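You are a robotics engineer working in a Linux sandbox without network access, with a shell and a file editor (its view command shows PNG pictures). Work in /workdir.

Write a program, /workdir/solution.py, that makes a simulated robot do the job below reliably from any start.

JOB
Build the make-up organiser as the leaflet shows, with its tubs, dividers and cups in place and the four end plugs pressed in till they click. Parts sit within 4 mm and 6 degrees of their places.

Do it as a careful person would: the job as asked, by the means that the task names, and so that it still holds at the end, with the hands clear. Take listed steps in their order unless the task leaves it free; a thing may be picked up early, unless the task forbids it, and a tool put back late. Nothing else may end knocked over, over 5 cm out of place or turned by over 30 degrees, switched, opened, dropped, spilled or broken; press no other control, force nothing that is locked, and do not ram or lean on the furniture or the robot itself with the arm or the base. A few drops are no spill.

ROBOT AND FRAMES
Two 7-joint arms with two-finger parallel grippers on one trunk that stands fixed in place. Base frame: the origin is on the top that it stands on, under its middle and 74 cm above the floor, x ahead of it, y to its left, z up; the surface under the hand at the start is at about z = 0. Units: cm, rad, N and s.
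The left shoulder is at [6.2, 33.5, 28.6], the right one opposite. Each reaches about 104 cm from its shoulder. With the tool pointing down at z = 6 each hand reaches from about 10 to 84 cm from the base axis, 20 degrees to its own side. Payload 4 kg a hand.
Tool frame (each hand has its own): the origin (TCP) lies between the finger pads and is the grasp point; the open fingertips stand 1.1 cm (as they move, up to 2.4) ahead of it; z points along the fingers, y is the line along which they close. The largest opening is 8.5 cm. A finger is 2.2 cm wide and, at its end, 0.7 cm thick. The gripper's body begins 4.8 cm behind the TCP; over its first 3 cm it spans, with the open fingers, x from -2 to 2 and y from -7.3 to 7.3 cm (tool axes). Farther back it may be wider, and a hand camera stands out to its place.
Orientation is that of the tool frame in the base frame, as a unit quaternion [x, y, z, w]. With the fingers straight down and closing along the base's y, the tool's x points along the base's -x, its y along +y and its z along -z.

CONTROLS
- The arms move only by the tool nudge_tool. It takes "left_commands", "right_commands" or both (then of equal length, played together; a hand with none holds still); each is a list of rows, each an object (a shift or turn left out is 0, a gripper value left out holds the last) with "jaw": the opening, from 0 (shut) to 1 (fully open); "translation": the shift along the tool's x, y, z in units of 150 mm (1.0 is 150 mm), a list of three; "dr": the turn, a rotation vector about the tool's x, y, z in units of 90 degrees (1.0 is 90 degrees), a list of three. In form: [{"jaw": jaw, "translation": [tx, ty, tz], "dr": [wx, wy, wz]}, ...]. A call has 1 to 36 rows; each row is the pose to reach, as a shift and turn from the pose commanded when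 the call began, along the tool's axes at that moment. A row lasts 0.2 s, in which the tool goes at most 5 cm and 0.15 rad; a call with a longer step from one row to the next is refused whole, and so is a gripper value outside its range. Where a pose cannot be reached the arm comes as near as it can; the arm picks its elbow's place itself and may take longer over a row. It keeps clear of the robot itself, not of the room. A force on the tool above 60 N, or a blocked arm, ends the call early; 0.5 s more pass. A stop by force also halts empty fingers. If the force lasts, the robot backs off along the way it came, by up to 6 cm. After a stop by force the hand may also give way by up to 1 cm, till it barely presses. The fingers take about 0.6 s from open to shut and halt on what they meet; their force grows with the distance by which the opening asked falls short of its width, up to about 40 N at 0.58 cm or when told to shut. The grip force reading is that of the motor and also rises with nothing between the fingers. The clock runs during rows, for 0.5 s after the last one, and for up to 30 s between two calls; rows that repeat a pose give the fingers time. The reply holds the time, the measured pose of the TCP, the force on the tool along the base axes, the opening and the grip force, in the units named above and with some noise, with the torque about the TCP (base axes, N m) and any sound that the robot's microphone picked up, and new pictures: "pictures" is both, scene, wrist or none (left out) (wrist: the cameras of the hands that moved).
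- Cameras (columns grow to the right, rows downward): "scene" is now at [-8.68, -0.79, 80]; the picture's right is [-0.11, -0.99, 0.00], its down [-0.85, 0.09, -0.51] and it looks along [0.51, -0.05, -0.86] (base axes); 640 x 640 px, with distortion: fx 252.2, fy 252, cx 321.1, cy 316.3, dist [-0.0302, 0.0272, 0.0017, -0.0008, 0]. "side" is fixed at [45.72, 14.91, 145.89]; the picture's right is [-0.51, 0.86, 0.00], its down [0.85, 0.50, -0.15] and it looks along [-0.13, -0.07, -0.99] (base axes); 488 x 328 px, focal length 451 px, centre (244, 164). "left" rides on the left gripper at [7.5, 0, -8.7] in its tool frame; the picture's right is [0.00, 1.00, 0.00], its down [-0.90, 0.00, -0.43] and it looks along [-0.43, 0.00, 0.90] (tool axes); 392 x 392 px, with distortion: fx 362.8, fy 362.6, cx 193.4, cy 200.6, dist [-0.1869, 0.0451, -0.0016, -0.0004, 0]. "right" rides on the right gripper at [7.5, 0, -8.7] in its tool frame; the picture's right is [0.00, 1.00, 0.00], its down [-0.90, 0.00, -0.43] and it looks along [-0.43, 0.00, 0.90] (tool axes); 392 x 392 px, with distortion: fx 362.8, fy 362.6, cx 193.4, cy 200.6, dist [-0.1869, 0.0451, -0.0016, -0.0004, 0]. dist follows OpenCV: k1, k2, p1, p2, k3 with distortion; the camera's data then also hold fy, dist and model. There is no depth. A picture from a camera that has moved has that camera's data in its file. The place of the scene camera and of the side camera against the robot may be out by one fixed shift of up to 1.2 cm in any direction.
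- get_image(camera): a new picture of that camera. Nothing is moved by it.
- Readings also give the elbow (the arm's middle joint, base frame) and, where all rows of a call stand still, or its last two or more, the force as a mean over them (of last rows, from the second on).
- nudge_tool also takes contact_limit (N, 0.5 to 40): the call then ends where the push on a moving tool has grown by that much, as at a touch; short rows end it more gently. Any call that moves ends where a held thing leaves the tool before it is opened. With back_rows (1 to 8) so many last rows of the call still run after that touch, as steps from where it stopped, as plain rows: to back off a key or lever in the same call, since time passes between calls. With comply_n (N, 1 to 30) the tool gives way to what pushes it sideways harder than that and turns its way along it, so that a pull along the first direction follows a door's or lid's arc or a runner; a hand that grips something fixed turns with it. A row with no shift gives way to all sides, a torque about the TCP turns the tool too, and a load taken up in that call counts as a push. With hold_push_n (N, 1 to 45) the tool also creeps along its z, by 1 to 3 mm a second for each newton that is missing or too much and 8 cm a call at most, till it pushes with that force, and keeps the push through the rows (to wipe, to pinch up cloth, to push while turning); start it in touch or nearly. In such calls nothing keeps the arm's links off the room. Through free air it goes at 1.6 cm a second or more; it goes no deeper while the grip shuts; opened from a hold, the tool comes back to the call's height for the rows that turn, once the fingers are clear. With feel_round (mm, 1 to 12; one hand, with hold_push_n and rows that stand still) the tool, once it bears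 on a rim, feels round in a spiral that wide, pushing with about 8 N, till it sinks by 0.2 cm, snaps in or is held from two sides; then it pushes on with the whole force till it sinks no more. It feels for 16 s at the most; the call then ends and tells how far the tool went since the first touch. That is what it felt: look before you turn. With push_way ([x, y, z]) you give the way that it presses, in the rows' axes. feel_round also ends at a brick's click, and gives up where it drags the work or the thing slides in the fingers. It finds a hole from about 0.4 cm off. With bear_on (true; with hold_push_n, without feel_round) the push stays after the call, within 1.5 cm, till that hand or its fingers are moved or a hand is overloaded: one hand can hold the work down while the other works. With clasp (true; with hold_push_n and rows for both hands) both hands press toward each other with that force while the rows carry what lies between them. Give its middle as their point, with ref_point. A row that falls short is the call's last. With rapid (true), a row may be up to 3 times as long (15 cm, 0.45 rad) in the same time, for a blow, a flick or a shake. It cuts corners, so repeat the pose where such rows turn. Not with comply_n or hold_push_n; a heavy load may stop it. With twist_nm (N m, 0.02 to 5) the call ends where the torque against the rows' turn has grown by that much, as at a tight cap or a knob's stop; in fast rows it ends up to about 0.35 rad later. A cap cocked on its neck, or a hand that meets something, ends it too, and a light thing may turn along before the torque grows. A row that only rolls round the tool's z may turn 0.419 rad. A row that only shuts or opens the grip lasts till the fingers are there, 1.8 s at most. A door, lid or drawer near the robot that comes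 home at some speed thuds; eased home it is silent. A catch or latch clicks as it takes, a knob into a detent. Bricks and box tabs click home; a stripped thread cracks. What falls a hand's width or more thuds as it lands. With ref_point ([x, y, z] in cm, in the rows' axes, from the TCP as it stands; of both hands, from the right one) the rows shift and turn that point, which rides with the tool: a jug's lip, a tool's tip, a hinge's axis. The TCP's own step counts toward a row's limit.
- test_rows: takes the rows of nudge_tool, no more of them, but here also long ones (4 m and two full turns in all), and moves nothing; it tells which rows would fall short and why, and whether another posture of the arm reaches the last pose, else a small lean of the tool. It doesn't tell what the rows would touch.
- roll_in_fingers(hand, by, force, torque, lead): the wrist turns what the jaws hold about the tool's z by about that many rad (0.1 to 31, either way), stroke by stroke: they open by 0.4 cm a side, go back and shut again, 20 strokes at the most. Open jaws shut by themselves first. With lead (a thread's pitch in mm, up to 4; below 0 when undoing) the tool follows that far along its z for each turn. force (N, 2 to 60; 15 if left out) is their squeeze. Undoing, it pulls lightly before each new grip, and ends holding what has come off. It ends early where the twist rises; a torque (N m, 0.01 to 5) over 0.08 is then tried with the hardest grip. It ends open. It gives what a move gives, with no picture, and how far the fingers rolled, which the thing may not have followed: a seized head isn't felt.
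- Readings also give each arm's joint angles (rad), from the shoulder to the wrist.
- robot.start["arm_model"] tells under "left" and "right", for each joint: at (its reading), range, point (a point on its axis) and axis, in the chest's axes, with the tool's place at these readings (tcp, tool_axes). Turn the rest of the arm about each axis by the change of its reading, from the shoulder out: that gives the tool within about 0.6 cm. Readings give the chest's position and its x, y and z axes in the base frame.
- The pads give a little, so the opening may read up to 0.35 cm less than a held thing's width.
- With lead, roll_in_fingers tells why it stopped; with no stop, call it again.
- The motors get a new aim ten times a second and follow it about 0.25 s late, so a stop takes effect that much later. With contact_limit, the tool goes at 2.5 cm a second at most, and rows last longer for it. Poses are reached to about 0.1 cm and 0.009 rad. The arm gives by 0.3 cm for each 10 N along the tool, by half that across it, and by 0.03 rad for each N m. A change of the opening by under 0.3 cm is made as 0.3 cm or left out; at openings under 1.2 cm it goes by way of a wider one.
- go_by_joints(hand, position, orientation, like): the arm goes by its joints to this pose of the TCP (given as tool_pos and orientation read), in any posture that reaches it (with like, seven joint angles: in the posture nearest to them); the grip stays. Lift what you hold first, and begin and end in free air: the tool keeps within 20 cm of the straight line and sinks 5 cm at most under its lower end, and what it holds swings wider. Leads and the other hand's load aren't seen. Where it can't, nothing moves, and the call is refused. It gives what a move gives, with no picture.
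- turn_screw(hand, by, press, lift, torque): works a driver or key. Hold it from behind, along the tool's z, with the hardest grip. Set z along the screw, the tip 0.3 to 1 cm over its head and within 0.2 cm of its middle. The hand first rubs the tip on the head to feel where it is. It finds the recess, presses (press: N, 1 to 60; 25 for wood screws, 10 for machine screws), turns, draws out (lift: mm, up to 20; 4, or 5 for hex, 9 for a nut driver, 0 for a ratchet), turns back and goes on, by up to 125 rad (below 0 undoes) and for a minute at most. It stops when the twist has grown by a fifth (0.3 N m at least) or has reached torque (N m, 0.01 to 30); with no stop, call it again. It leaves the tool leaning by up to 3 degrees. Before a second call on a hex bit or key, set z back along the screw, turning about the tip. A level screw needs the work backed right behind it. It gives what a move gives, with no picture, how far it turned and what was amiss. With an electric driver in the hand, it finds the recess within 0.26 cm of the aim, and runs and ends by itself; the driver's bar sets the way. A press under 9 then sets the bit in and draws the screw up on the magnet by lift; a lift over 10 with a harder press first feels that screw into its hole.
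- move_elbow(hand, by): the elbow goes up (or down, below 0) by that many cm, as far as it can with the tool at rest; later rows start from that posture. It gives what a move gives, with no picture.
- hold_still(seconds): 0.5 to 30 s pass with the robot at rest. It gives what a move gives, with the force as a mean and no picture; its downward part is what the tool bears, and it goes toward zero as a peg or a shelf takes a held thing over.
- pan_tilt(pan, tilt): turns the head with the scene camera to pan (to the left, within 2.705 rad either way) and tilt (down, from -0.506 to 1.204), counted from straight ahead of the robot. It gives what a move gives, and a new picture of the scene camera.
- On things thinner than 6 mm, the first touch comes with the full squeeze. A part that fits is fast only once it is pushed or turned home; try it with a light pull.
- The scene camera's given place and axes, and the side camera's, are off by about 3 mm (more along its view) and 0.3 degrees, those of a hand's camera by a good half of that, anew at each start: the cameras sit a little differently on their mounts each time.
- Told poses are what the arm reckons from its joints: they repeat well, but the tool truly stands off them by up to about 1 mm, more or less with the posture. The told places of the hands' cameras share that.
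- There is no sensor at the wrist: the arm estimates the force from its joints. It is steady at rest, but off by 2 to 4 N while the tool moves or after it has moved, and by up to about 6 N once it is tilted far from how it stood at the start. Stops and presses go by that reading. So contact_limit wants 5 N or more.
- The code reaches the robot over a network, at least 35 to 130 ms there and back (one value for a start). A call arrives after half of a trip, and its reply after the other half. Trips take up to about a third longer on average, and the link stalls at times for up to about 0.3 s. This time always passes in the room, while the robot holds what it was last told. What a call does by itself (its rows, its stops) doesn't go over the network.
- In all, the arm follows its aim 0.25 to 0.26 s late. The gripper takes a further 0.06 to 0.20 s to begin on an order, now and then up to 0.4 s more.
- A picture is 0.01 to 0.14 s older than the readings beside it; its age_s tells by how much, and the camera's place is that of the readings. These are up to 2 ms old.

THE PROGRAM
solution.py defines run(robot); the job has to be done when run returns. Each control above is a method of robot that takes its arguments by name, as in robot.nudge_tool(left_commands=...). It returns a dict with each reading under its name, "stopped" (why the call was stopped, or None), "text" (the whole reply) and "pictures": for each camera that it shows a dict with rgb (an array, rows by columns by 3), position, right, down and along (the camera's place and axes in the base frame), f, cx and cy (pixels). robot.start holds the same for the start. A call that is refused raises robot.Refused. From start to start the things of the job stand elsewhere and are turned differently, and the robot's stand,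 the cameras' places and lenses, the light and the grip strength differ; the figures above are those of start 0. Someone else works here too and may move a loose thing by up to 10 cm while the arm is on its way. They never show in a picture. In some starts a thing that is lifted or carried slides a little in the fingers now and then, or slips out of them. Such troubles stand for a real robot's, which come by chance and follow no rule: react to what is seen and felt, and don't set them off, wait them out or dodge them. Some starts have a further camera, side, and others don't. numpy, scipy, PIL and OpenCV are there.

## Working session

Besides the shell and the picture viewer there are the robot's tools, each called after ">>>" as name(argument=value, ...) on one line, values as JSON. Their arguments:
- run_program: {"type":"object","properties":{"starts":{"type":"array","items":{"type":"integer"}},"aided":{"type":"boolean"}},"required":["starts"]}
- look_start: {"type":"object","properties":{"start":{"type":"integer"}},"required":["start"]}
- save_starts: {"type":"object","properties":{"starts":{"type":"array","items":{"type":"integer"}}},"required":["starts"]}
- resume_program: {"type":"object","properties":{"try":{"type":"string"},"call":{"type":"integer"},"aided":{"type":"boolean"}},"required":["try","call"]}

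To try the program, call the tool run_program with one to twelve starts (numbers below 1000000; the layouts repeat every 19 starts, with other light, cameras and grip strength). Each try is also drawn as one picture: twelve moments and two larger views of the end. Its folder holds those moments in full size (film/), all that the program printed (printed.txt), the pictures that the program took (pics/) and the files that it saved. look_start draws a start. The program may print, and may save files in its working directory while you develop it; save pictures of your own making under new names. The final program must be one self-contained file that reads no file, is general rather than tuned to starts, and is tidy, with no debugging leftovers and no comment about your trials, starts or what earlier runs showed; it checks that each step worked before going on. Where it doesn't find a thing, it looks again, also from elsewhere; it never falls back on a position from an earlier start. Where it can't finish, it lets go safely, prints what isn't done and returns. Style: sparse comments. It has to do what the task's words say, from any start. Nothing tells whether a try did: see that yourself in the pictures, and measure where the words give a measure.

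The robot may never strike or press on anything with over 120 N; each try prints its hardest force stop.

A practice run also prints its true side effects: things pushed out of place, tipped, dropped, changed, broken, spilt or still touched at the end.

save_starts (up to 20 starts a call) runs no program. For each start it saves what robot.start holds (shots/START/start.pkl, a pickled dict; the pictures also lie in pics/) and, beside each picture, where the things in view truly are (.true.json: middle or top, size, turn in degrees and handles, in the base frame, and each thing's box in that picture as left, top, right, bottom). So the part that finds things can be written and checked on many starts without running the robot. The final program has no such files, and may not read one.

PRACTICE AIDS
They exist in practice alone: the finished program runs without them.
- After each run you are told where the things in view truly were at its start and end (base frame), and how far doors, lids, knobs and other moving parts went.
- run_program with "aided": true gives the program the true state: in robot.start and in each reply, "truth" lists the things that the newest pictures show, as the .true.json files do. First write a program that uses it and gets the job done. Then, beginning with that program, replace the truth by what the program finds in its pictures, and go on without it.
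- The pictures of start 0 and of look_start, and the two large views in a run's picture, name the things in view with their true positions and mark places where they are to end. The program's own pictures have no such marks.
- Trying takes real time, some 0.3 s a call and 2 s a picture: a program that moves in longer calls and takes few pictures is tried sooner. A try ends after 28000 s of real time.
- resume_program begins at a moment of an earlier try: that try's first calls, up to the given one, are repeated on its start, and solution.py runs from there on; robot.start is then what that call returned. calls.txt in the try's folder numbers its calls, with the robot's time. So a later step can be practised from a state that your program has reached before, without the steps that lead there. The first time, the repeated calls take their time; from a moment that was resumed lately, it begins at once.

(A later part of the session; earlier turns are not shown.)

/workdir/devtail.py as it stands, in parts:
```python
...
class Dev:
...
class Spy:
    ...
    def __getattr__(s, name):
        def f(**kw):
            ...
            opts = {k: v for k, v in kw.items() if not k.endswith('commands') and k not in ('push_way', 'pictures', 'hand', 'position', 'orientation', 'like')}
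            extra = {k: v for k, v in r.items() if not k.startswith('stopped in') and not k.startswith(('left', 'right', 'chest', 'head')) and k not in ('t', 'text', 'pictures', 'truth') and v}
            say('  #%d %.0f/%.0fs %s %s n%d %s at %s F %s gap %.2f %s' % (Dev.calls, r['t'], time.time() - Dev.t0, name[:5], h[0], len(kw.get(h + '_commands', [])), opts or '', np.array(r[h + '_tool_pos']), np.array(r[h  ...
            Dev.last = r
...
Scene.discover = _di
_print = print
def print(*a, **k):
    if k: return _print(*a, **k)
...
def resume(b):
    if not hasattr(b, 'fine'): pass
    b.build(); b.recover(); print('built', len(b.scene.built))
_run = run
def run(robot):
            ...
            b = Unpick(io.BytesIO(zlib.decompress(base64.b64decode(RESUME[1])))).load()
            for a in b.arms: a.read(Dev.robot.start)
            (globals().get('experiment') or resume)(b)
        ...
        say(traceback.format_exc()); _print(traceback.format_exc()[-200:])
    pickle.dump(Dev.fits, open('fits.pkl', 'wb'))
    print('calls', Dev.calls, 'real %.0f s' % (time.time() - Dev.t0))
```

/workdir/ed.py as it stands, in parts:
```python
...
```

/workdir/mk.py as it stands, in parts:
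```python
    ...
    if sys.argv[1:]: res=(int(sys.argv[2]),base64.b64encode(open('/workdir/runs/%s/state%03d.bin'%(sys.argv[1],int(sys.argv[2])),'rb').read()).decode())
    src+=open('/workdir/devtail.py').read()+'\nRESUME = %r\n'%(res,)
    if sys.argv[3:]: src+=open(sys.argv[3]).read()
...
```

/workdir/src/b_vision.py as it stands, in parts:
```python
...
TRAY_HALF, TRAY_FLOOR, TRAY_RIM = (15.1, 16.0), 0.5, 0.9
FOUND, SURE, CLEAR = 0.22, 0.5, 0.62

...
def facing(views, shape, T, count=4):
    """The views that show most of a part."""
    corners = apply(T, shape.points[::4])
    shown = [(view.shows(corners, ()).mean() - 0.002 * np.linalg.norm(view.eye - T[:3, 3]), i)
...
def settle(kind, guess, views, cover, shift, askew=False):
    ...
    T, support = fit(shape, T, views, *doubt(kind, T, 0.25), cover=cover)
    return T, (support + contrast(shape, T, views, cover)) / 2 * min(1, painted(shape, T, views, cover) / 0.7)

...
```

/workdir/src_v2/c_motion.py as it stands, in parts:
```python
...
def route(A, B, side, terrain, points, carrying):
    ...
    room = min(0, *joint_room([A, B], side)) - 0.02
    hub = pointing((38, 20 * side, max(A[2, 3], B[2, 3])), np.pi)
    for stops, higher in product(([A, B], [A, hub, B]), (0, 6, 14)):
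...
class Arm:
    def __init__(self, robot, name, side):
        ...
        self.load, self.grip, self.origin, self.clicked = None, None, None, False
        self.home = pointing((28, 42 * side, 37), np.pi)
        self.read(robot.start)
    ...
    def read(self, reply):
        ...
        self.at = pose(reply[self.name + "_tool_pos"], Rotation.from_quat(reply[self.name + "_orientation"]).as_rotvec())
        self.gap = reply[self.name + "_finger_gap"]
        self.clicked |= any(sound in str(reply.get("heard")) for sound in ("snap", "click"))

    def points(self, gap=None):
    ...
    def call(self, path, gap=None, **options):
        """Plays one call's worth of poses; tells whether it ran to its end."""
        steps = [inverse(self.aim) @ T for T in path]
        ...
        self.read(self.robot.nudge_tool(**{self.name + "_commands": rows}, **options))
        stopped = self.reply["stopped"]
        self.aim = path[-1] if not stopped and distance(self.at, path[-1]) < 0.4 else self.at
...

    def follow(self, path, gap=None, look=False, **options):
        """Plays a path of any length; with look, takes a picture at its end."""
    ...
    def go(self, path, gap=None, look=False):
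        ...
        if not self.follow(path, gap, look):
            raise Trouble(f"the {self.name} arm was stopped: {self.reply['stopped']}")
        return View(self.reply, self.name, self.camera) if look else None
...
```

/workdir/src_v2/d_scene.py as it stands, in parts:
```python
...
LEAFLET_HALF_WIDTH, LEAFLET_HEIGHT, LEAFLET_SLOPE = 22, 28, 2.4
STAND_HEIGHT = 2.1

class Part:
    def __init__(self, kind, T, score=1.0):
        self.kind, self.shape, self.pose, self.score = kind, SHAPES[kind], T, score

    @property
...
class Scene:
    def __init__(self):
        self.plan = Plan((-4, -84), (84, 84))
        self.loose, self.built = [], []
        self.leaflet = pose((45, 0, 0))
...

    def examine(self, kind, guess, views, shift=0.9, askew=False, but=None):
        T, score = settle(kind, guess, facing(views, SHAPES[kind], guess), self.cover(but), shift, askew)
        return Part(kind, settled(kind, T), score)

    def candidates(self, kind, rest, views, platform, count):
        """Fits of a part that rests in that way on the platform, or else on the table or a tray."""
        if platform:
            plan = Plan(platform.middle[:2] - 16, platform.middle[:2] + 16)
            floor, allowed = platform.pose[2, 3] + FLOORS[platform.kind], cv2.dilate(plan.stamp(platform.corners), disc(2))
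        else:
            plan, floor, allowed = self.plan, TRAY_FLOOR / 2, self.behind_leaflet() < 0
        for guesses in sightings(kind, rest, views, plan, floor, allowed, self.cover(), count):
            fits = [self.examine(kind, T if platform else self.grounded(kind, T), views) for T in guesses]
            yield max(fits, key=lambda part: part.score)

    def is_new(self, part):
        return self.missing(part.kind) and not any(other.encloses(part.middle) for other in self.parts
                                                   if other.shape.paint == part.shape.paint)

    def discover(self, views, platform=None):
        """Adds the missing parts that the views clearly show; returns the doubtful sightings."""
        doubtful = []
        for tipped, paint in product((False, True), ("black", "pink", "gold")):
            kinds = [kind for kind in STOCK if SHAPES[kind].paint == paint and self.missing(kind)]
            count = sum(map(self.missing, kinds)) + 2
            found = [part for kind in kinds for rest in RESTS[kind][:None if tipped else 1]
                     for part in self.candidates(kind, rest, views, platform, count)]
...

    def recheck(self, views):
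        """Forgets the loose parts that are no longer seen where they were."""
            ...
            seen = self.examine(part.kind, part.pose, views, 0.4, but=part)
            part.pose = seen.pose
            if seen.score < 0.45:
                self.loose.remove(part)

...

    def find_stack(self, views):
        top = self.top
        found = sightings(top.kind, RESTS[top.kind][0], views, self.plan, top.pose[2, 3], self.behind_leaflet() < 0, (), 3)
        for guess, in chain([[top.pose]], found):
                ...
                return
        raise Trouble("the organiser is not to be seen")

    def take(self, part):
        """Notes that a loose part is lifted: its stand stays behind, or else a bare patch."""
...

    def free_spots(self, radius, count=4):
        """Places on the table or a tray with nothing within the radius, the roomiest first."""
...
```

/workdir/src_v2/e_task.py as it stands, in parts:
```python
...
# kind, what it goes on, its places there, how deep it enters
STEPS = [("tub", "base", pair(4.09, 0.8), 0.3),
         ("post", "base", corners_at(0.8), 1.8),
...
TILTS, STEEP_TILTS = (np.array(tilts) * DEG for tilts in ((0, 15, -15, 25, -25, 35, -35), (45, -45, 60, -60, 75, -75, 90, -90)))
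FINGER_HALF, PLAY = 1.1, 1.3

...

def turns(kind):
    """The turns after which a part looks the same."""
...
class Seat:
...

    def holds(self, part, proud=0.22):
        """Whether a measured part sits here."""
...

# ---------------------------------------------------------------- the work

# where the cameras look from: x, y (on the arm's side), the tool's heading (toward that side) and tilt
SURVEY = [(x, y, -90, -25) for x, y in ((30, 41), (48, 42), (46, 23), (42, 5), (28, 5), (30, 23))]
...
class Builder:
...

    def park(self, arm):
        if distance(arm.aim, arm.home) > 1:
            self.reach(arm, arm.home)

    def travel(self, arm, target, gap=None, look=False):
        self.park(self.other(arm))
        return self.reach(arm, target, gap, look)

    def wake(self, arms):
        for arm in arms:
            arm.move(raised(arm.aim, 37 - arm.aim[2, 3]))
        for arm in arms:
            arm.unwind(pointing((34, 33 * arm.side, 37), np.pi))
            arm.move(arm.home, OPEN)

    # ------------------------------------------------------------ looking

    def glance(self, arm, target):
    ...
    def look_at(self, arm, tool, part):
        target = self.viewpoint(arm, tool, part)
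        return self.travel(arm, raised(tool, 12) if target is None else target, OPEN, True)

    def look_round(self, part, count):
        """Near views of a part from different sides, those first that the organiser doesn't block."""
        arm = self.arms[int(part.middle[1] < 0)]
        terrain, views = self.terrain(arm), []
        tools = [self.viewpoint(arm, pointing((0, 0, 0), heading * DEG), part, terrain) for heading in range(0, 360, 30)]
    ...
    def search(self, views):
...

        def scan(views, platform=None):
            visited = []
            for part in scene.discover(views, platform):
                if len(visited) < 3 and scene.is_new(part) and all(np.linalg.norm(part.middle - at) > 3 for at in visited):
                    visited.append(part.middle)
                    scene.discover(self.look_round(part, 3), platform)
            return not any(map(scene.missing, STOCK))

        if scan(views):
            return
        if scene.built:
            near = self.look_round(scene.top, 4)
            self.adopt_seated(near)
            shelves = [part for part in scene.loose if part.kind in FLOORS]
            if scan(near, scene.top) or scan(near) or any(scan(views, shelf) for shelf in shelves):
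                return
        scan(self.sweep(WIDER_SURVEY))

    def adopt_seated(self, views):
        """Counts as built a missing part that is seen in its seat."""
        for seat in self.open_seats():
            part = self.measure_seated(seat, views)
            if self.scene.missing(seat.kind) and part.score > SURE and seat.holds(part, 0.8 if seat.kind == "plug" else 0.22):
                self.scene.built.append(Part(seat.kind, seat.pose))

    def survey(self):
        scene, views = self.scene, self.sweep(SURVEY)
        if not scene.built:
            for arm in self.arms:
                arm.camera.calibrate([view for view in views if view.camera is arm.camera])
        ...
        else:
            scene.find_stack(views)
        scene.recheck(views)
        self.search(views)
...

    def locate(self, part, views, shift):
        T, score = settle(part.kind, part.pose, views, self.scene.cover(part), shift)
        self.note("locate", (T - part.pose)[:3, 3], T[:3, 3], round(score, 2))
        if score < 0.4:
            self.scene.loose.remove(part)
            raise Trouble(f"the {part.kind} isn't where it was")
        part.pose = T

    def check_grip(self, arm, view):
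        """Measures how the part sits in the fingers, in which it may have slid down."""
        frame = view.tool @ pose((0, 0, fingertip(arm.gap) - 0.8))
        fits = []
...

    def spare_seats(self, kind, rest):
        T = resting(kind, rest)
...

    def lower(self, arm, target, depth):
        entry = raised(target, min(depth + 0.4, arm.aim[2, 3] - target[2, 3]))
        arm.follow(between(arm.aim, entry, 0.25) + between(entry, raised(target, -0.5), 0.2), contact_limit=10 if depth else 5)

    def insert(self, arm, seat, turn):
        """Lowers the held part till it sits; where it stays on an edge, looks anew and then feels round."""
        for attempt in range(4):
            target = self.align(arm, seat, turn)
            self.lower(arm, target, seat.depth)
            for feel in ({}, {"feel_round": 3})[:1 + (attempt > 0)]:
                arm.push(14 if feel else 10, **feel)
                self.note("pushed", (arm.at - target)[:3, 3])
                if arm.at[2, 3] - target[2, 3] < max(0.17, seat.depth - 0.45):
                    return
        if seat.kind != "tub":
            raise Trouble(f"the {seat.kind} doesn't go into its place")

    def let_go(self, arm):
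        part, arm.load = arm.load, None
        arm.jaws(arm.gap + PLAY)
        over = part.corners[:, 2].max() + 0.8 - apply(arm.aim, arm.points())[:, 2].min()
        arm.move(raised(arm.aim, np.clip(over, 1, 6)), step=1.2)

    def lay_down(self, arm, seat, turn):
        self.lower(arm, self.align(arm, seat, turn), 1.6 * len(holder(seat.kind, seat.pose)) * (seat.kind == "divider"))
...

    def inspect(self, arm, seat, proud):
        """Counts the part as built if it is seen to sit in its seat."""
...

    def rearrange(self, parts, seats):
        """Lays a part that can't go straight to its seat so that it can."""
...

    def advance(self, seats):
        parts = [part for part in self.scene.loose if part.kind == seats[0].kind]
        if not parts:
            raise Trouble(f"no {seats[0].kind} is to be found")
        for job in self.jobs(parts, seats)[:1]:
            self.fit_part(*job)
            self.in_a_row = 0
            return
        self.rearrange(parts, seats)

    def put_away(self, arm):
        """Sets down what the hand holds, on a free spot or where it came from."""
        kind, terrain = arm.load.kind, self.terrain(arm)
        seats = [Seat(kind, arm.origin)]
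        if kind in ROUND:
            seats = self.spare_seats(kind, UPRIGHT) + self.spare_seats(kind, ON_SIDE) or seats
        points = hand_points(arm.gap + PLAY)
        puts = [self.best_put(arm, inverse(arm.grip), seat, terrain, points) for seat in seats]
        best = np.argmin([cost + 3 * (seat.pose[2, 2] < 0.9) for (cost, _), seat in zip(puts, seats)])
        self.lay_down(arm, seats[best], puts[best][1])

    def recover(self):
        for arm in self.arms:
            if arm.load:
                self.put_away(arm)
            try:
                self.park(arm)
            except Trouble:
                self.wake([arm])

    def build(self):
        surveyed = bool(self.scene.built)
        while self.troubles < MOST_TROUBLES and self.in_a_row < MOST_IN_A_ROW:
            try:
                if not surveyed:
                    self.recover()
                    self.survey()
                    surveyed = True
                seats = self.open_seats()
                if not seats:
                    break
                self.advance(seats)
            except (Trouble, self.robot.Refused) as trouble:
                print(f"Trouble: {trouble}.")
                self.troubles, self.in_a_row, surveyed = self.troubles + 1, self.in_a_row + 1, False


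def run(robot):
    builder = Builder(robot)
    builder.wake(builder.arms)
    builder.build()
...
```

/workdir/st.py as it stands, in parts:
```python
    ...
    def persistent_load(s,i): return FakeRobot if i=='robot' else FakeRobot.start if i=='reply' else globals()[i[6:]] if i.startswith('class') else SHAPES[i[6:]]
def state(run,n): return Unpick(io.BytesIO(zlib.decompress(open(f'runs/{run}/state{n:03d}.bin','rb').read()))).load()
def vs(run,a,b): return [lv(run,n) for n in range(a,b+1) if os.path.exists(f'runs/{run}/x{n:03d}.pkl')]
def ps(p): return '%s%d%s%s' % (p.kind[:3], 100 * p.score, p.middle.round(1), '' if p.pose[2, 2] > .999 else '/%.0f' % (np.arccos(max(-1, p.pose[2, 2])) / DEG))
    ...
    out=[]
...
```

```bash
cd /workdir && python3 - <<'E'
from ed import *
sub(B,"    return T, (support + contrast(shape, T, views, cover)) / 2 * min(1, painted(shape, T, views, cover) / 0.7)",
'''    if kind == "plug":  # its few edges drown in glare
        support = (support + contrast(shape, T, views, cover)) / 2
    return T, support * min(1, painted(shape, T, views, cover) / 0.7)''')
sub(B,"FOUND, SURE, CLEAR = 0.22, 0.5, 0.62","FOUND, LIKELY, SURE, CLEAR = 0.22, 0.42, 0.5, 0.62")

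# ---- arm
sub(C,"self.home = pointing((28, 42 * side, 37), np.pi)","self.home = pointing((45, 43 * side, 32), np.pi)")
sub(C,'''        self.gap = reply[self.name + "_finger_gap"]
''','''        self.gap = reply[self.name + "_finger_gap"]
        self.swivel = abs(reply[self.name + "_joint angles"][2])
''')
between(C,'        stopped = self.reply["stopped"]','    def follow','''        stopped, error = self.reply["stopped"], inverse(path[-1]) @ self.at
        arrived = not stopped and np.linalg.norm(error[:3, 3]) < 0.8 and np.linalg.norm(turn_of(error)) < 0.06
        # rows count from the commanded pose, which the reading shows only with some scatter
        trust = 0.3 + 0.6 * ramp(distance(self.aim, path[-1]), 3, 20)
        self.aim = path[-1] @ pose(trust * error[:3, 3], 0.3 * turn_of(error)) if arrived else self.at
        if self.load and "left the" in (stopped or ""):
            self.load = None
            raise Trouble("the part slipped out of the fingers")
        return arrived

''')
sub(C,"tells whether it ran to its end.","tells whether the tool got to the last.")
sub(C,'''raise Trouble(f"the {self.name} arm was stopped: {self.reply['stopped']}")''','''raise Trouble(f"the {self.name} arm was held up: {self.reply['stopped'] or 'out of reach'}")''')
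sub(C,"hub = pointing((38, 20 * side,","hub = pointing((40, 20 * side,")

# ---- scene
between(D,'    def examine(','    def is_new','''    def examine(self, kind, guess, views, shift=0.9, askew=False, but=None):
        T, score = settle(kind, guess, facing(views, SHAPES[kind], guess), self.cover(but), shift, askew)
        return Part(kind, settled(kind, T), score)

    def leaning(self, part, views, gain, but=None):
        """The part as it is seen to lean on something, if that fits better by the gain."""
        askew = self.examine(part.kind, part.pose, views, 0.4, True, but)
        return askew if askew.score > part.score + gain else part

    def candidates(self, kind, rest, views, platform, count):
        """Fits of a part that rests in that way on the platform, or else on the table or a tray."""
        if platform:
            plan = Plan(platform.middle[:2] - 16, platform.middle[:2] + 16)
            floor = platform.pose[2, 3] + FLOORS[platform.kind] + ON_POSTS * (kind in FLOORS)
            allowed = cv2.dilate(plan.stamp(platform.corners), disc(2))
        else:
            plan, floor, allowed = self.plan, TRAY_FLOOR / 2, self.behind_leaflet() < 0
        for guesses in sightings(kind, rest, views, plan, floor, allowed, self.cover(), count):
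            fits = [self.examine(kind, T if platform else self.grounded(kind, T), views) for T in guesses]
            part = max(fits, key=lambda part: part.score)
            if platform and part.score > FOUND:
                yield self.leaning(part, views, 0.02)
            elif not any(base.encloses(part.middle * (1, 1, 0)) for base in self.built[:1]):
                yield part

''')
between(D,'    def discover(','    def recheck','''    def discover(self, views, platform=None, close_to=None):
        """Adds the missing parts that the views clearly show; returns the doubtful sightings.

        Views that were taken close to a sighting settle what it is."""
        doubtful = []
        for tipped, paint in product((True,) if close_to else (False, True), ("black", "pink", "gold")):
            kinds = [kind for kind in STOCK if SHAPES[kind].paint == paint and self.missing(kind)]
            count = sum(map(self.missing, kinds)) + 2
            found = [part for kind in kinds for rest in RESTS[kind][:None if tipped else 1]
                     for part in self.candidates(kind, rest, views, platform, count)
                     if not close_to or np.linalg.norm(part.middle - close_to.middle) < 5]
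            found = [self.leaning(part, views, 0.08) if tipped and FOUND < part.score < CLEAR and self.is_new(part) else part
                     for part in found]
            for part in sorted(found, key=lambda part: -part.score):
                enough = LIKELY if close_to else SURE if tipped and part.kind != "plug" else CLEAR
                if part.score > enough and self.is_new(part):
                    (self.built if part.kind == "base" else self.loose).append(part)
                elif tipped and part.score > FOUND:
                    doubtful.append(part)
        return sorted(filter(self.is_new, doubtful), key=lambda part: -part.score)

''')
sub(D,"STAND_HEIGHT = 2.1","STAND_HEIGHT, ON_POSTS = 2.1, 7.8")
sub(D,'''            part.pose = seen.pose
            if seen.score < 0.45:
                self.loose.remove(part)''','''            if seen.score < min(0.45, 0.7 * part.score):
                self.loose.remove(part)
            elif distance(seen.pose, part.pose) > 0.3:
                part.pose = seen.pose''')
sub(D,'''    def find_stack(self, views):
        top''','''    def find_stack(self, views):
        """Brings the organiser's pose up to date, wherever it is seen."""
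        top''')
sub(D,'''        raise Trouble("the organiser is not to be seen")
''','')
sub(D,"self.kind, self.shape, self.pose, self.score = kind, SHAPES[kind], T, score","self.kind, self.shape, self.pose, self.score = kind, SHAPES[kind], T, score\n        self.clicked = False")

# ---- task
sub(E,'pair(4.09, 0.8), 0.3)','pair(4.09, 0.8), 0.5)')
between(E,'    def holds(self','\n\n# ---------------------------------------------------------------- the work','''    def holds(self, part):
        """Whether a measured part sits here; a plug may still have to be pressed in."""
        shift = apply(inverse(self.pose), part.middle) - part.shape.middle
        upright = abs(part.pose[2, 2]) if part.kind == "post" else part.pose[2, 2]
        proud = 0.85 if part.kind == "plug" else 0.2
        return part.score > LIKELY and np.hypot(*shift[:2]) < 0.35 and -0.3 < shift[2] < proud and upright > np.cos(5 * DEG)
''')
between(E,'    def park(','    def travel','''    def park(self, arm):
        if distance(arm.aim, arm.home) > 1:
            self.reach(arm, arm.home)
        if arm.swivel > 0.3:
            arm.unwind(arm.home)

    def free_up(self, arm):
        """Gets the other arm out of the way, and this one's elbow back up if it has wandered."""
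        self.park(self.other(arm))
        if arm.swivel > 0.7 and not arm.load:
            self.park(arm)

''')
between(E,'    def wake(','    # ------------------------------------------------------------ looking','''    def wake(self, arms):
        """Brings arms home from any posture."""
        for arm in arms:
            arm.move(raised(arm.aim, 37 - arm.aim[2, 3]))
        for arm in arms:
            arm.unwind(pointing((42, 33 * arm.side, 37), np.pi))
            arm.move(arm.home)

''')
sub(E,'''        self.park(self.other(arm))
        path = route(arm.aim, target, arm.side, self.terrain(arm), arm.points(OPEN), False)''','''        self.free_up(arm)
        path = route(arm.aim, target, arm.side, self.terrain(arm), arm.points(OPEN), False)''')
sub(E,'''        target = self.viewpoint(arm, tool, part)
        return''','''        self.free_up(arm)
        target = self.viewpoint(arm, tool, part)
        return''')
between(E,'        def scan(views','    def survey(','''        def scan(views, platform=None):
            visited = []
            for part in scene.discover(views, platform) if views else []:
                fresh = all(np.linalg.norm(part.middle - at) > 3 for at in visited)
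                if fresh and scene.is_new(part) and len(visited) < 2 + sum(map(scene.missing, STOCK)):
                    visited.append(part.middle)
                    close = self.look_round(part, 3)
                    if close:
                        scene.discover(close, platform, part)
            return not any(map(scene.missing, STOCK))

        if scan(views):
            return
        if scene.built:
            near = self.look_round(scene.top, 4)
            self.adopt_seated(near)
            shelves = [part for part in scene.loose if part.kind in FLOORS]
            if scan(near, scene.top) or scan(near) or any(scan(views, shelf) for shelf in shelves):
                return
        scan(self.sweep(WIDER_SURVEY))

    def adopt_seated(self, views):
        """Counts as built a missing part that is seen in its seat."""
        for seat in self.open_seats():
            part = self.measure_seated(seat, views)
            if self.scene.missing(seat.kind) and part.score > SURE and seat.holds(part):
                self.scene.built.append(Part(seat.kind, seat.pose))

''')
between(E,'    def locate(','    def check_grip','''    def locate(self, part, views, shift):
        seen = self.scene.examine(part.kind, part.pose, views, shift, but=part)
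        if seen.score < CLEAR:
            seen = self.scene.leaning(seen, views, 0.15, part)
        self.note("locate", (seen.pose - part.pose)[:3, 3], seen.pose[:3, 3], round(seen.score, 2))
        if seen.score < 0.38 or painted(part.shape, seen.pose, views[-1:], self.scene.cover(part)) < 0.35:
            self.scene.loose.remove(part)
            raise Trouble(f"the {part.kind} isn't where it was")
        part.pose = seen.pose

''')
E
grep -n "def locate" -A12 src/e_task.py >/dev/null; sed -n '/def settled/,/^def settle(/p' src/b_vision.py
```

```text
def settled(kind, T):
    """The same pose, a round part rolled so that its y is level."""
    if kind not in ROUND:
        return T
    return pose(T[:3, 3], (0, 0, np.arctan2(T[1, 2], T[0, 2]))) @ lean(np.arccos(np.clip(T[2, 2], -1, 1)))


def settle(kind, guess, views, cover, shift, askew=False):
```

```bash
cd /workdir && diff <(cat src_v2/*.py) <(cat src/*.py) | grep -c '^[<>]'; sed -n '/    def locate/,$p' src/e_task.py | head -60; sed -n '/    def examine/,/    def leaning/p' src/d_scene.py
```

```text
134
    def locate(self, part, views, shift):
        seen = self.scene.examine(part.kind, part.pose, views, shift, but=part)
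        if seen.score < CLEAR:
            seen = self.scene.leaning(seen, views, 0.15, part)
        self.note("locate", (seen.pose - part.pose)[:3, 3], seen.pose[:3, 3], round(seen.score, 2))
        if seen.score < 0.38 or painted(part.shape, seen.pose, views[-1:], self.scene.cover(part)) < 0.35:
            self.scene.loose.remove(part)
            raise Trouble(f"the {part.kind} isn't where it was")
        part.pose = seen.pose

    def check_grip(self, arm, view):
        """Measures how the part sits in the fingers, in which it may have slid down."""
        frame = view.tool @ pose((0, 0, fingertip(arm.gap) - 0.8))
        fits = []
        for slid in (0, 0.35, 0.7, 1.05, 1.4):
            spread = (0.15, 0.15, 0.15 if slid else 0.06, 0.015, 0.015, 0.015)
            T, score = fit(arm.load.shape, raised(view.tool @ arm.grip, -slid), [view], spread, (0, 1), frame)
            fits.append((score - 0.04 * (slid > 0) - 0.02 * slid, T))
        score, T = max(fits, key=lambda found: found[0])
        self.note("grip", np.array([found[0] for found in fits]), (T - view.tool @ arm.grip)[:3, 3])
        if score > 0.35:
            arm.grip = inverse(view.tool) @ T

    def check_stack(self, view, support, shift):
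        if self.scene.measure_stack([view], support, shift) < 0.35:
            raise Trouble("the organiser isn't where it was")

    def measure_seated(self, seat, views):
        shape = SHAPES[seat.kind]
        cover = [(part.shape, part.pose) for part in self.scene.built if not seat.holds(part)]
        return Part(seat.kind, *fit(shape, seat.pose, views, (0.2, 0.2, 0.9, 0.02, 0.02, 0.02), (0, 1, 2), cover=cover))

    # ------------------------------------------------------------ planning

    def best_put(self, arm, grasp, seat, terrain, points):
        """The cost of seating a part that is so held, and the part's turn there."""
        costs = strain(seat.pose @ turns(seat.kind) @ grasp, arm, terrain, points)
        return costs.min(), turns(seat.kind)[costs.argmin()]

    def best_picks(self, arm, parts, points):
        """For each way of holding such a part, the cost of the easiest pick, the part and the grasp."""
        picks = {}
        for part in parts:
            terrain = self.terrain(arm, part)
            crossing = 4 * ramp(-arm.side * part.middle[1], 0, 25)
            # posts that stand in the way of a divider go first
            later = 0.15 * min([distance(part.pose, other.pose) for other in self.scene.loose if other.kind == "divider"] + [12])
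            for n, (handicap, group) in enumerate(grasps(part.kind)):
                costs = strain(part.pose @ group, arm, terrain, points) + handicap + crossing + later
                for i, cost in enumerate(costs + self.in_a_row * self.dice.random(len(costs))):
                    way = n, 0 if part.kind in ROUND else i
                    if cost < picks.get(way, [np.inf])[0]:
                        picks[way] = cost, part, group[i]
        return picks.values()

    def jobs(self, parts, seats):
        """The ways to bring one of the parts to one of the seats, easiest first: arm, part, grasp, seat, turn."""
        options, points = [], hand_points(HOLDS[parts[0].kind][0] + PLAY)
        for arm in self.arms:
            terrain = self.terrain(arm, parts[0] if len(parts) == 1 else None)
    def examine(self, kind, guess, views, shift=0.9, askew=False, but=None):
        T, score = settle(kind, guess, facing(views, SHAPES[kind], guess), self.cover(but), shift, askew)
        return Part(kind, settled(kind, T), score)

    def leaning(self, part, views, gain, but=None):
```

```bash
cd /workdir && python3 - <<'E'
from ed import *
sub(B,'''    """The views that show most of a part."""
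''','''    """Of many views, those that show most of a part."""
    if len(views) < count:
        return views
''')
sub(D,'''        T, score = settle(kind, guess, facing(views, SHAPES[kind], guess), self.cover(but), shift, askew)
        return Part(kind, settled(kind, T), score)''','''        return Part(kind, *settle(kind, guess, facing(views, SHAPES[kind], guess), self.cover(but), shift, askew))''')
sub(D,'''                    (self.built if part''','''                    part.pose = settled(part.kind, part.pose)
                    (self.built if part''')
sub(D,'''            if seen.score < min(0.45, 0.7 * part.score):
                self.loose.remove(part)
            elif distance(seen.pose, part.pose) > 0.3:
                part.pose = seen.pose''','''            if seen.score < min(0.45, 0.7 * part.score):
                self.forget(part)
            elif distance(seen.pose, part.pose) > 0.3:
                part.pose = seen.pose''')
between(D,'    def take(','    def free_spots','''    def forget(self, part):
        """Notes that a loose part has gone from its place; its stand stays behind."""
        self.loose.remove(part)
        for shape, T in holder(part.kind, part.pose):
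            self.ground = np.maximum(self.ground, self.plan.stamp(apply(T, shape.corners)) * STAND_HEIGHT)
            self.racks += [T] * (part.kind == "divider")

    def take(self, part):
        self.forget(part)
        if part.kind not in (*HOLDERS, "plug") and foot(part.kind, part.pose) < TRAY_RIM:
            self.bare |= self.plan.stamp(part.corners) > 0

''')
sub(D,"self.loose, self.built = [], []","self.loose, self.built, self.racks = [], [], []")
sub(E,'''            self.scene.loose.remove(part)
            raise Trouble(f"the {part.kind} isn't''','''            self.scene.forget(part)
            raise Trouble(f"the {part.kind} isn't''')
sub(E,'''def turns(kind):''','''def edgewise(end):
    """The tool pose that takes a lying divider edge to edge, near one end."""
    tips = pointing((0, 4.3 * end, -0.16), -end * np.pi / 2)
    return pose(SHAPES["divider"].middle) @ lean(-np.pi / 2) @ tips @ pose((0, 0, -fingertip(DIVIDER_HEIGHT)))


def facewise(end):
    """The tool pose that takes it over by its faces."""
    return pointing((0, -1.2 * end, 2.2), end * np.pi / 2) @ pose((0, 0, -fingertip(HOLDS["divider"][0])))


def corner_first(seat):
    """Poses by which a tub dips one corner into its frame, is drawn into that corner and is set down."""
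    out = np.array([-np.sign(seat.place[0, 3]), 1, 0])
    corner = out * (3.6, 4.5, 0)
    tipped = pose(turn=(-5 * DEG * out[1], 6 * DEG * out[0], 0))
    stages = ((-0.3, 1.0, tipped), (-0.3, 0.17, tipped), (0.24, 0.17, tipped), (0.2, 0.12, pose()), (0.2, -0.4, pose()))
    return [seat.pose @ pose(corner + along * out + (0, 0, up)) @ turn @ pose(-corner) for along, up, turn in stages]


def turns(kind):''')
sub(E,"FINGER_HALF, PLAY = 1.1, 1.3","FINGER_HALF, PLAY, DIVIDER_HEIGHT = 1.1, 1.3, 4.2\nBACK_OFF = pose((0, 0, -13))")
between(E,'    def measure_seated(','    # ------------------------------------------------------------ planning','''    def measure_seated(self, seat, views):
        shape, views = SHAPES[seat.kind], facing(views, SHAPES[seat.kind], seat.pose)
        cover = [(part.shape, part.pose) for part in self.scene.built if not seat.holds(part)]
        T, score = fit(shape, seat.pose, views, (0.2, 0.2, 0.9, 0.02, 0.02, 0.02), (0, 1, 2), cover=cover)
        return Part(seat.kind, T, score * min(1, painted(shape, T, views, cover) / 0.5))

''')
sub(E,'''    def spare_seats(''','''    def best_meeting(self, giver):
        """Where both hands reach a divider that leans toward the taker, and the end that the giver holds there."""
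        choices = [(pose((x, y, z), (0, 0, (swing - 90 * giver.side) * DEG)) @ lean(np.pi / 4), end)
                   for x, y, z, swing, end in product((26, 34, 42), (-14, 0, 14), (8, 14, 20, 26), (-30, 0, 30), SIGNS)]
        cost = np.array([0.1 * T[2, 3] for T, _ in choices])
        for arm, hold in ((giver, edgewise), (self.other(giver), facewise)):
            tools = np.array([T @ hold(end) for T, end in choices])
            room = np.minimum(joint_room(tools, arm.side), joint_room(tools @ BACK_OFF, arm.side))
            cost += 5 * ramp(room, 0.5, 0) ** 2 + 100 * (self.terrain(arm).lift(tools, hand_points(OPEN))[-1] > 0)
        return choices[cost.argmin()]

    def spare_seats(''')
between(E,'    def lower(','    def let_go','''    def lower(self, arm, target, depth):
        entry = raised(target, min(depth + 0.4, arm.aim[2, 3] - target[2, 3]))
        arm.follow(between(arm.aim, entry, 0.25) + between(entry, raised(target, -0.5), 0.2), contact_limit=10 if depth else 5)

    def tuck(self, arm, seat, turn):
        tools = [arm.aim] + [T @ turn @ inverse(arm.grip) for T in corner_first(seat)]
        arm.follow([T for A, B in zip(tools, tools[1:]) for T in between(A, B, 0.22, 0.04)], contact_limit=10)

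    def insert(self, arm, seat, turn):
        """Lowers the held part till it sits; where it stays on an edge, looks anew and then feels round."""
        for attempt in range(4):
            target = self.align(arm, seat, turn)
            if seat.kind == "tub":
                self.tuck(arm, seat, turn)
            else:
                self.lower(arm, target, seat.depth)
            for feel in ({}, {"feel_round": 3})[:1 + (attempt > 0 and seat.kind != "tub")]:
                arm.push(14 if feel else 10, **feel)
                self.note("pushed", (arm.at - target)[:3, 3])
                if arm.at[2, 3] - target[2, 3] < max(0.25, seat.depth - 0.55):
                    return
        raise Trouble(f"the {seat.kind} doesn't go into its place")

''')
between(E,'    def inspect(','    def rearrange','''    def inspect(self, arm, seat, part):
        """Checks that a part is seen to sit in its seat, in doubt from several sides."""
        views = [self.look_at(arm, arm.aim, part)]
        for more in (0, 3):
            views += self.look_round(part, more)
            self.scene.measure_stack(views, part if part.kind in FLOORS else seat.support, 0.6)
            seen = self.measure_seated(seat, views)
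            self.note("seated", apply(inverse(seat.pose), seen.middle) - part.shape.middle, round(seen.score, 2))
            if seat.holds(seen):
                return
        self.scene.built.remove(part)
        raise Trouble(f"the {part.kind} doesn't sit in its place")

    def press(self, plug):
        """Presses a plug with the shut fingers, ever harder, till it clicks or is flush."""
        top = apply(plug.pose, (0, 0, 2.5))
        tools = np.array([pointing(top, heading * DEG, tilt) @ pose((-0.9 * np.sign(tilt), 0, -fingertip(0)))
                          for tilt in TILTS for heading in ALL_ROUND])
        costs = np.array([strain(pose((0, 0, 0.5)) @ tools, arm, self.terrain(arm, plug), hand_points(0))
                          + [4 * T[2, 0] ** 2 + 0.1 * np.linalg.norm(turn_of(inverse(arm.aim) @ T)) for T in tools]
                          + 2 * (distance(arm.aim, plug.pose) > 20) for arm in self.arms])
        which, best = np.unravel_index(costs.argmin(), costs.shape)
        arm, tool = self.arms[which], tools[best]
        self.travel(arm, raised(tool, 2.2), 0)
        arm.clicked = False
        arm.feel(raised(tool, -0.5), 0.25, 6)
        for force in (22, 34, 45):
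            if not arm.clicked:
                arm.push(force)
        if not arm.clicked:
            arm.follow(between(arm.aim, raised(arm.aim, -0.25), 0.05))
        self.note("pressed", (arm.at - tool)[:3, 3], arm.clicked)
        plug.clicked = arm.clicked or abs(arm.at[2, 3] - tool[2, 3]) < 0.2
        arm.move(raised(tool, 2.5), step=1)
        if not plug.clicked:
            self.scene.built.remove(plug)
            raise Trouble("the plug doesn't click")

    def seat_part(self, arm, seat, turn):
        part, arm.clicked = arm.load, False
        self.insert(arm, seat, turn)
        part.pose, part.clicked = seat.pose, arm.clicked
        self.scene.built.append(part)
        self.let_go(arm)
        self.inspect(arm, seat, part)

    def fit_part(self, arm, part, grasp, seat, turn):
        if part.kind == "tub" or part.kind in FLOORS or not -0.6 < (seat.pose @ turn @ grasp)[2, 0] < 0.1:
            self.check_stack(self.look_at(arm, seat.pose @ turn @ grasp, seat.support), seat.support, 0.8)
        self.pick(arm, part, grasp, HOLDS[part.kind][0])
        self.seat_part(arm, seat, turn)

    def pick_flat(self, parts):
        """Takes up a lying divider by its edges; returns the arm."""
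        points, picks = hand_points(DIVIDER_HEIGHT + PLAY), list(product(self.arms, parts, SIGNS))
        costs = [strain(np.array([part.pose @ edgewise(end)]), arm, self.terrain(arm, part), points)[0]
                 + 4 * ramp(-arm.side * part.middle[1], 0, 25) + self.in_a_row * self.dice.random() for arm, part, end in picks]
        if min(costs) == np.inf:
            raise Trouble("no divider can be taken up")
        arm, part, end = picks[np.argmin(costs)]
        self.pick(arm, part, edgewise(end), DIVIDER_HEIGHT)
        return arm

    def hand_over(self, giver):
        """Passes a divider from a hold by its edges to the other hand's hold by its faces; returns that arm."""
        taker, width = self.other(giver), HOLDS["divider"][0]
        place, end = self.best_meeting(giver)
        self.travel(giver, place @ edgewise(end))
        self.reach(taker, place @ facewise(end) @ BACK_OFF, width + 2)
        taker.move(place @ facewise(end) @ pose((0, 0, -3)), step=1.5)
        taker.feel(place @ facewise(end), 0.45, 8)
        taker.jaws(0)
        if abs(taker.gap - width) < 0.2:
            taker.load, taker.grip, taker.origin, giver.load = giver.load, inverse(facewise(end)), giver.origin, None
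        idle = giver if taker.load else taker
        idle.jaws(idle.gap + 2)
        idle.move(idle.aim @ BACK_OFF, step=1.5)
        self.park(idle)
        if not taker.load:
            raise Trouble("the divider wasn't passed over")
        return taker

''')
between(E,'    def advance(','    def put_away','''    def advance(self, seats):
        """Fills one of the seats, or brings a part nearer to that."""
        kind = seats[0].kind
        parts = [part for part in self.scene.loose if part.kind == kind]
        if not parts:
            raise Trouble(f"no {kind} is to be found")
        jobs = self.jobs(parts, seats)
        if jobs:
            self.fit_part(*jobs[0])
        elif kind == "divider":
            arm = self.hand_over(self.pick_flat(parts))
            self.seat_part(arm, *self.easiest_seat(arm, seats))
        else:
            return self.rearrange(parts, seats)
        self.in_a_row = 0

''')
sub(E,'''    def best_picks(''','''    def easiest_seat(self, arm, seats):
        """The seat, by preference an upright one, and the turn with which the held part is best put down."""
        terrain, points = self.terrain(arm), hand_points(arm.gap + PLAY)
        puts = [self.best_put(arm, inverse(arm.grip), seat, terrain, points) for seat in seats]
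        best = np.argmin([cost + 3 * (seat.pose[2, 2] < 0.9) for (cost, _), seat in zip(puts, seats)])
        return seats[best], puts[best][1]

    def best_picks(''')
between(E,'    def put_away(',None,'''    def put_away(self, arm):
        """Sets down what the hand holds: where it came from, in an empty rack or on a free spot."""
        kind, scene = arm.load.kind, self.scene
        seats = [Seat(kind, arm.origin)]
        if kind == "divider":
            seats += [Seat(kind, T) for T in scene.racks if all(distance(T, part.pose) > 1 for part in scene.loose)]
        if kind in ROUND:
            seats = self.spare_seats(kind, UPRIGHT) + self.spare_seats(kind, ON_SIDE) or seats
        self.lay_down(arm, *self.easiest_seat(arm, seats))

    def recover(self):
        """Empties the hands and takes them home."""
        for arm in sorted(self.arms, key=lambda arm: -distance(arm.aim, arm.home)):
            try:
                if arm.load:
                    self.put_away(arm)
                self.park(arm)
            except Trouble:
                self.wake([arm])
                if arm.load:
                    raise

    def attempt(self, *steps):
        """Runs the steps; tells whether that went without trouble."""
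        try:
            for step in steps:
                step()
            return True
        except (Trouble, self.robot.Refused) as trouble:
            print(f"Trouble: {trouble}.")
            self.troubles, self.in_a_row = self.troubles + 1, self.in_a_row + 1
            return False

    def work(self):
        """Goes through the leaflet's remaining steps."""
        while True:
            for plug in [part for part in self.scene.built if part.kind == "plug" and not part.clicked]:
                self.press(plug)
            seats = self.open_seats()
            if not seats:
                return
            self.advance(seats)

    def build(self):
        self.attempt(lambda: self.wake(self.arms))
        while self.troubles < MOST_TROUBLES and self.in_a_row < MOST_IN_A_ROW:
            if self.attempt(self.recover, self.survey, self.work):
                break
        any(self.attempt(self.recover) for _ in range(3))


def run(robot):
    builder = Builder(robot)
    builder.build()
    done = [part.kind for part in builder.scene.built if part.kind != "plug" or part.clicked]
    todo = [f"{count - done.count(kind)} x {kind}" for kind, count in STOCK.items() if done.count(kind) < count]
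    print("Not done: " + ", ".join(todo) if todo else "The organiser is built.")
''')
sub(E,'''        else:
            scene.find_stack(views)''','''        else:
            self.adopt_seated(views)
            scene.find_stack(views)''')
sub(E,'''        arm = self.arms[int(part.middle[1] < 0)]
        terrain, views''','''        arm = self.arms[int(part.middle[1] < 0)]
        terrain, views''')
# dev tail
sub('devtail.py','''    if not hasattr(b, 'fine'): pass
    b.build(); b.recover(); print('built', len(b.scene.built))''','''    b.troubles = b.in_a_row = 0
    if not b.scene.built or globals().get('RESURVEY') or not b.attempt(b.work):
        while b.in_a_row < 3 and not b.attempt(b.recover, b.survey, b.work): pass
    b.attempt(b.recover); print('built', len(b.scene.built))''')
sub('devtail.py',"('t', 'text', 'pictures', 'truth')","('t', 'text', 'pictures', 'truth', 'hardest press of base, trunk or arm so far', 'stops so far')")
sub('devtail.py',"gap %.2f %s' %","gap %.2f q3 %.1f %s' %")
sub('devtail.py',"r[h + '_finger_gap'], extra","r[h + '_finger_gap'], r[h + '_joint angles'][2], extra")
sub('devtail.py',"_print = print\n","""_call = Arm.call
Dev.errs = []
def _ca(self, path, gap=None, **o):
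    a = self.aim; r = _call(self, path, gap, **o)
    Dev.errs.append((Dev.calls, self.name, a, path[-1], self.at, r, list(o), self.reply[self.name + '_joint angles'])); return r
Arm.call = _ca
_print = print
""")
sub('devtail.py',"    pickle.dump(Dev.fits, open('fits.pkl', 'wb'))","    pickle.dump(Dev.fits, open('fits.pkl', 'wb')); pickle.dump(Dev.errs, open('errs.pkl', 'wb'))")
sub('devtail.py',"            for a in b.arms: a.read(Dev.robot.start)","""            for a in b.arms: a.read(Dev.robot.start); a.home = Arm(Dev.robot, a.name, a.side).home
            b.scene.__dict__.setdefault('racks', [])
            for p in b.scene.parts: p.__dict__.setdefault('clicked', p in b.scene.built)""")
sub('st.py',"def state(run,n): return Unpick(io.BytesIO(zlib.decompress(open(f'runs/{run}/state{n:03d}.bin','rb').read()))).load()","""def state(run,n):
    b=Unpick(io.BytesIO(zlib.decompress(open(f'runs/{run}/state{n:03d}.bin','rb').read()))).load()
    for a in b.arms: a.home=Arm(FakeRobot,a.name,a.side).home; a.swivel=0
    b.scene.__dict__.setdefault('racks',[])
    return b
def tl(T): return round(np.sign(-T[2, 0]) * np.arccos(-T[2, 2] * .99999) / DEG)""")
E
python3 mk.py && cat > a_.py <<'E'
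from st import *
b=state('014_start3',310); b.in_a_row=0
p=[q for q in b.scene.loose if q.kind=='plug']; print([ps(q) for q in b.scene.loose])
seats=b.open_seats(); pts=hand_points(2.5+PLAY)
for arm in b.arms:
    print(arm.name,[(round(c,1),tl(p[0].pose@g),tl(g)) for c,_,g in b.best_picks(arm,p,pts)])
print([s[:3,3] for s in b.scene.free_spots(2.2)])
for rest in (UPRIGHT,ON_SIDE):
    J=b.jobs(p,b.spare_seats('plug',rest)); print(rest,len(J))
    for arm,part,g,spot,turn in J[:8]: print(arm.name,tl(part.pose@g),tl(spot.pose@turn@g),spot.pose[:3,3],len(b.jobs([Part('plug',spot.pose)],seats)))
E
time python3 a_.py; cat t5.py
```

```text
['cup74[44.3 19.6  3.6]', 'cup70[ 41.9 -16.9   3.5]', 'plu60[18.8 13.7  1.2]/180']
left []
right [(np.float64(7.3), 15, -165)]
[array([ 40. , -32. ,   0.5]), array([39.2, 33.2,  0.5]), array([15. , -8.4,  0. ]), array([54. , 30.6,  0. ])]
(0, 0.0, 0) 0
(0, 1.5707963267948966, 0) 0
import dev,traceback
from t3 import *
_route=dev.route
def route2(A,B,side,terrain,points,c):
    r=_route(A,B,side,terrain,points,c)
    if r is None and B[2,3]!=35: print(c,"A",A[:3,3],tl(A),joint_angles([A],side)[0],terrain.lift([A],points)[:,0],"\nB",B[:3,3],tl(B),joint_angles([B],side)[0],terrain.lift([B],points)[:,0])
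    return r
dev.route=route2
for s in map(int,sys.argv[1:]):
    b=setup(s)
    try:
      while b.open_seats(): b.advance(b.open_seats())
    except Trouble as e: print(b.o,traceback.format_exc()[-700:-250], b.scene.left,b.scene.right,b.scene.far)
real	0m1.554s
user	0m1.481s
sys	0m0.152s
```

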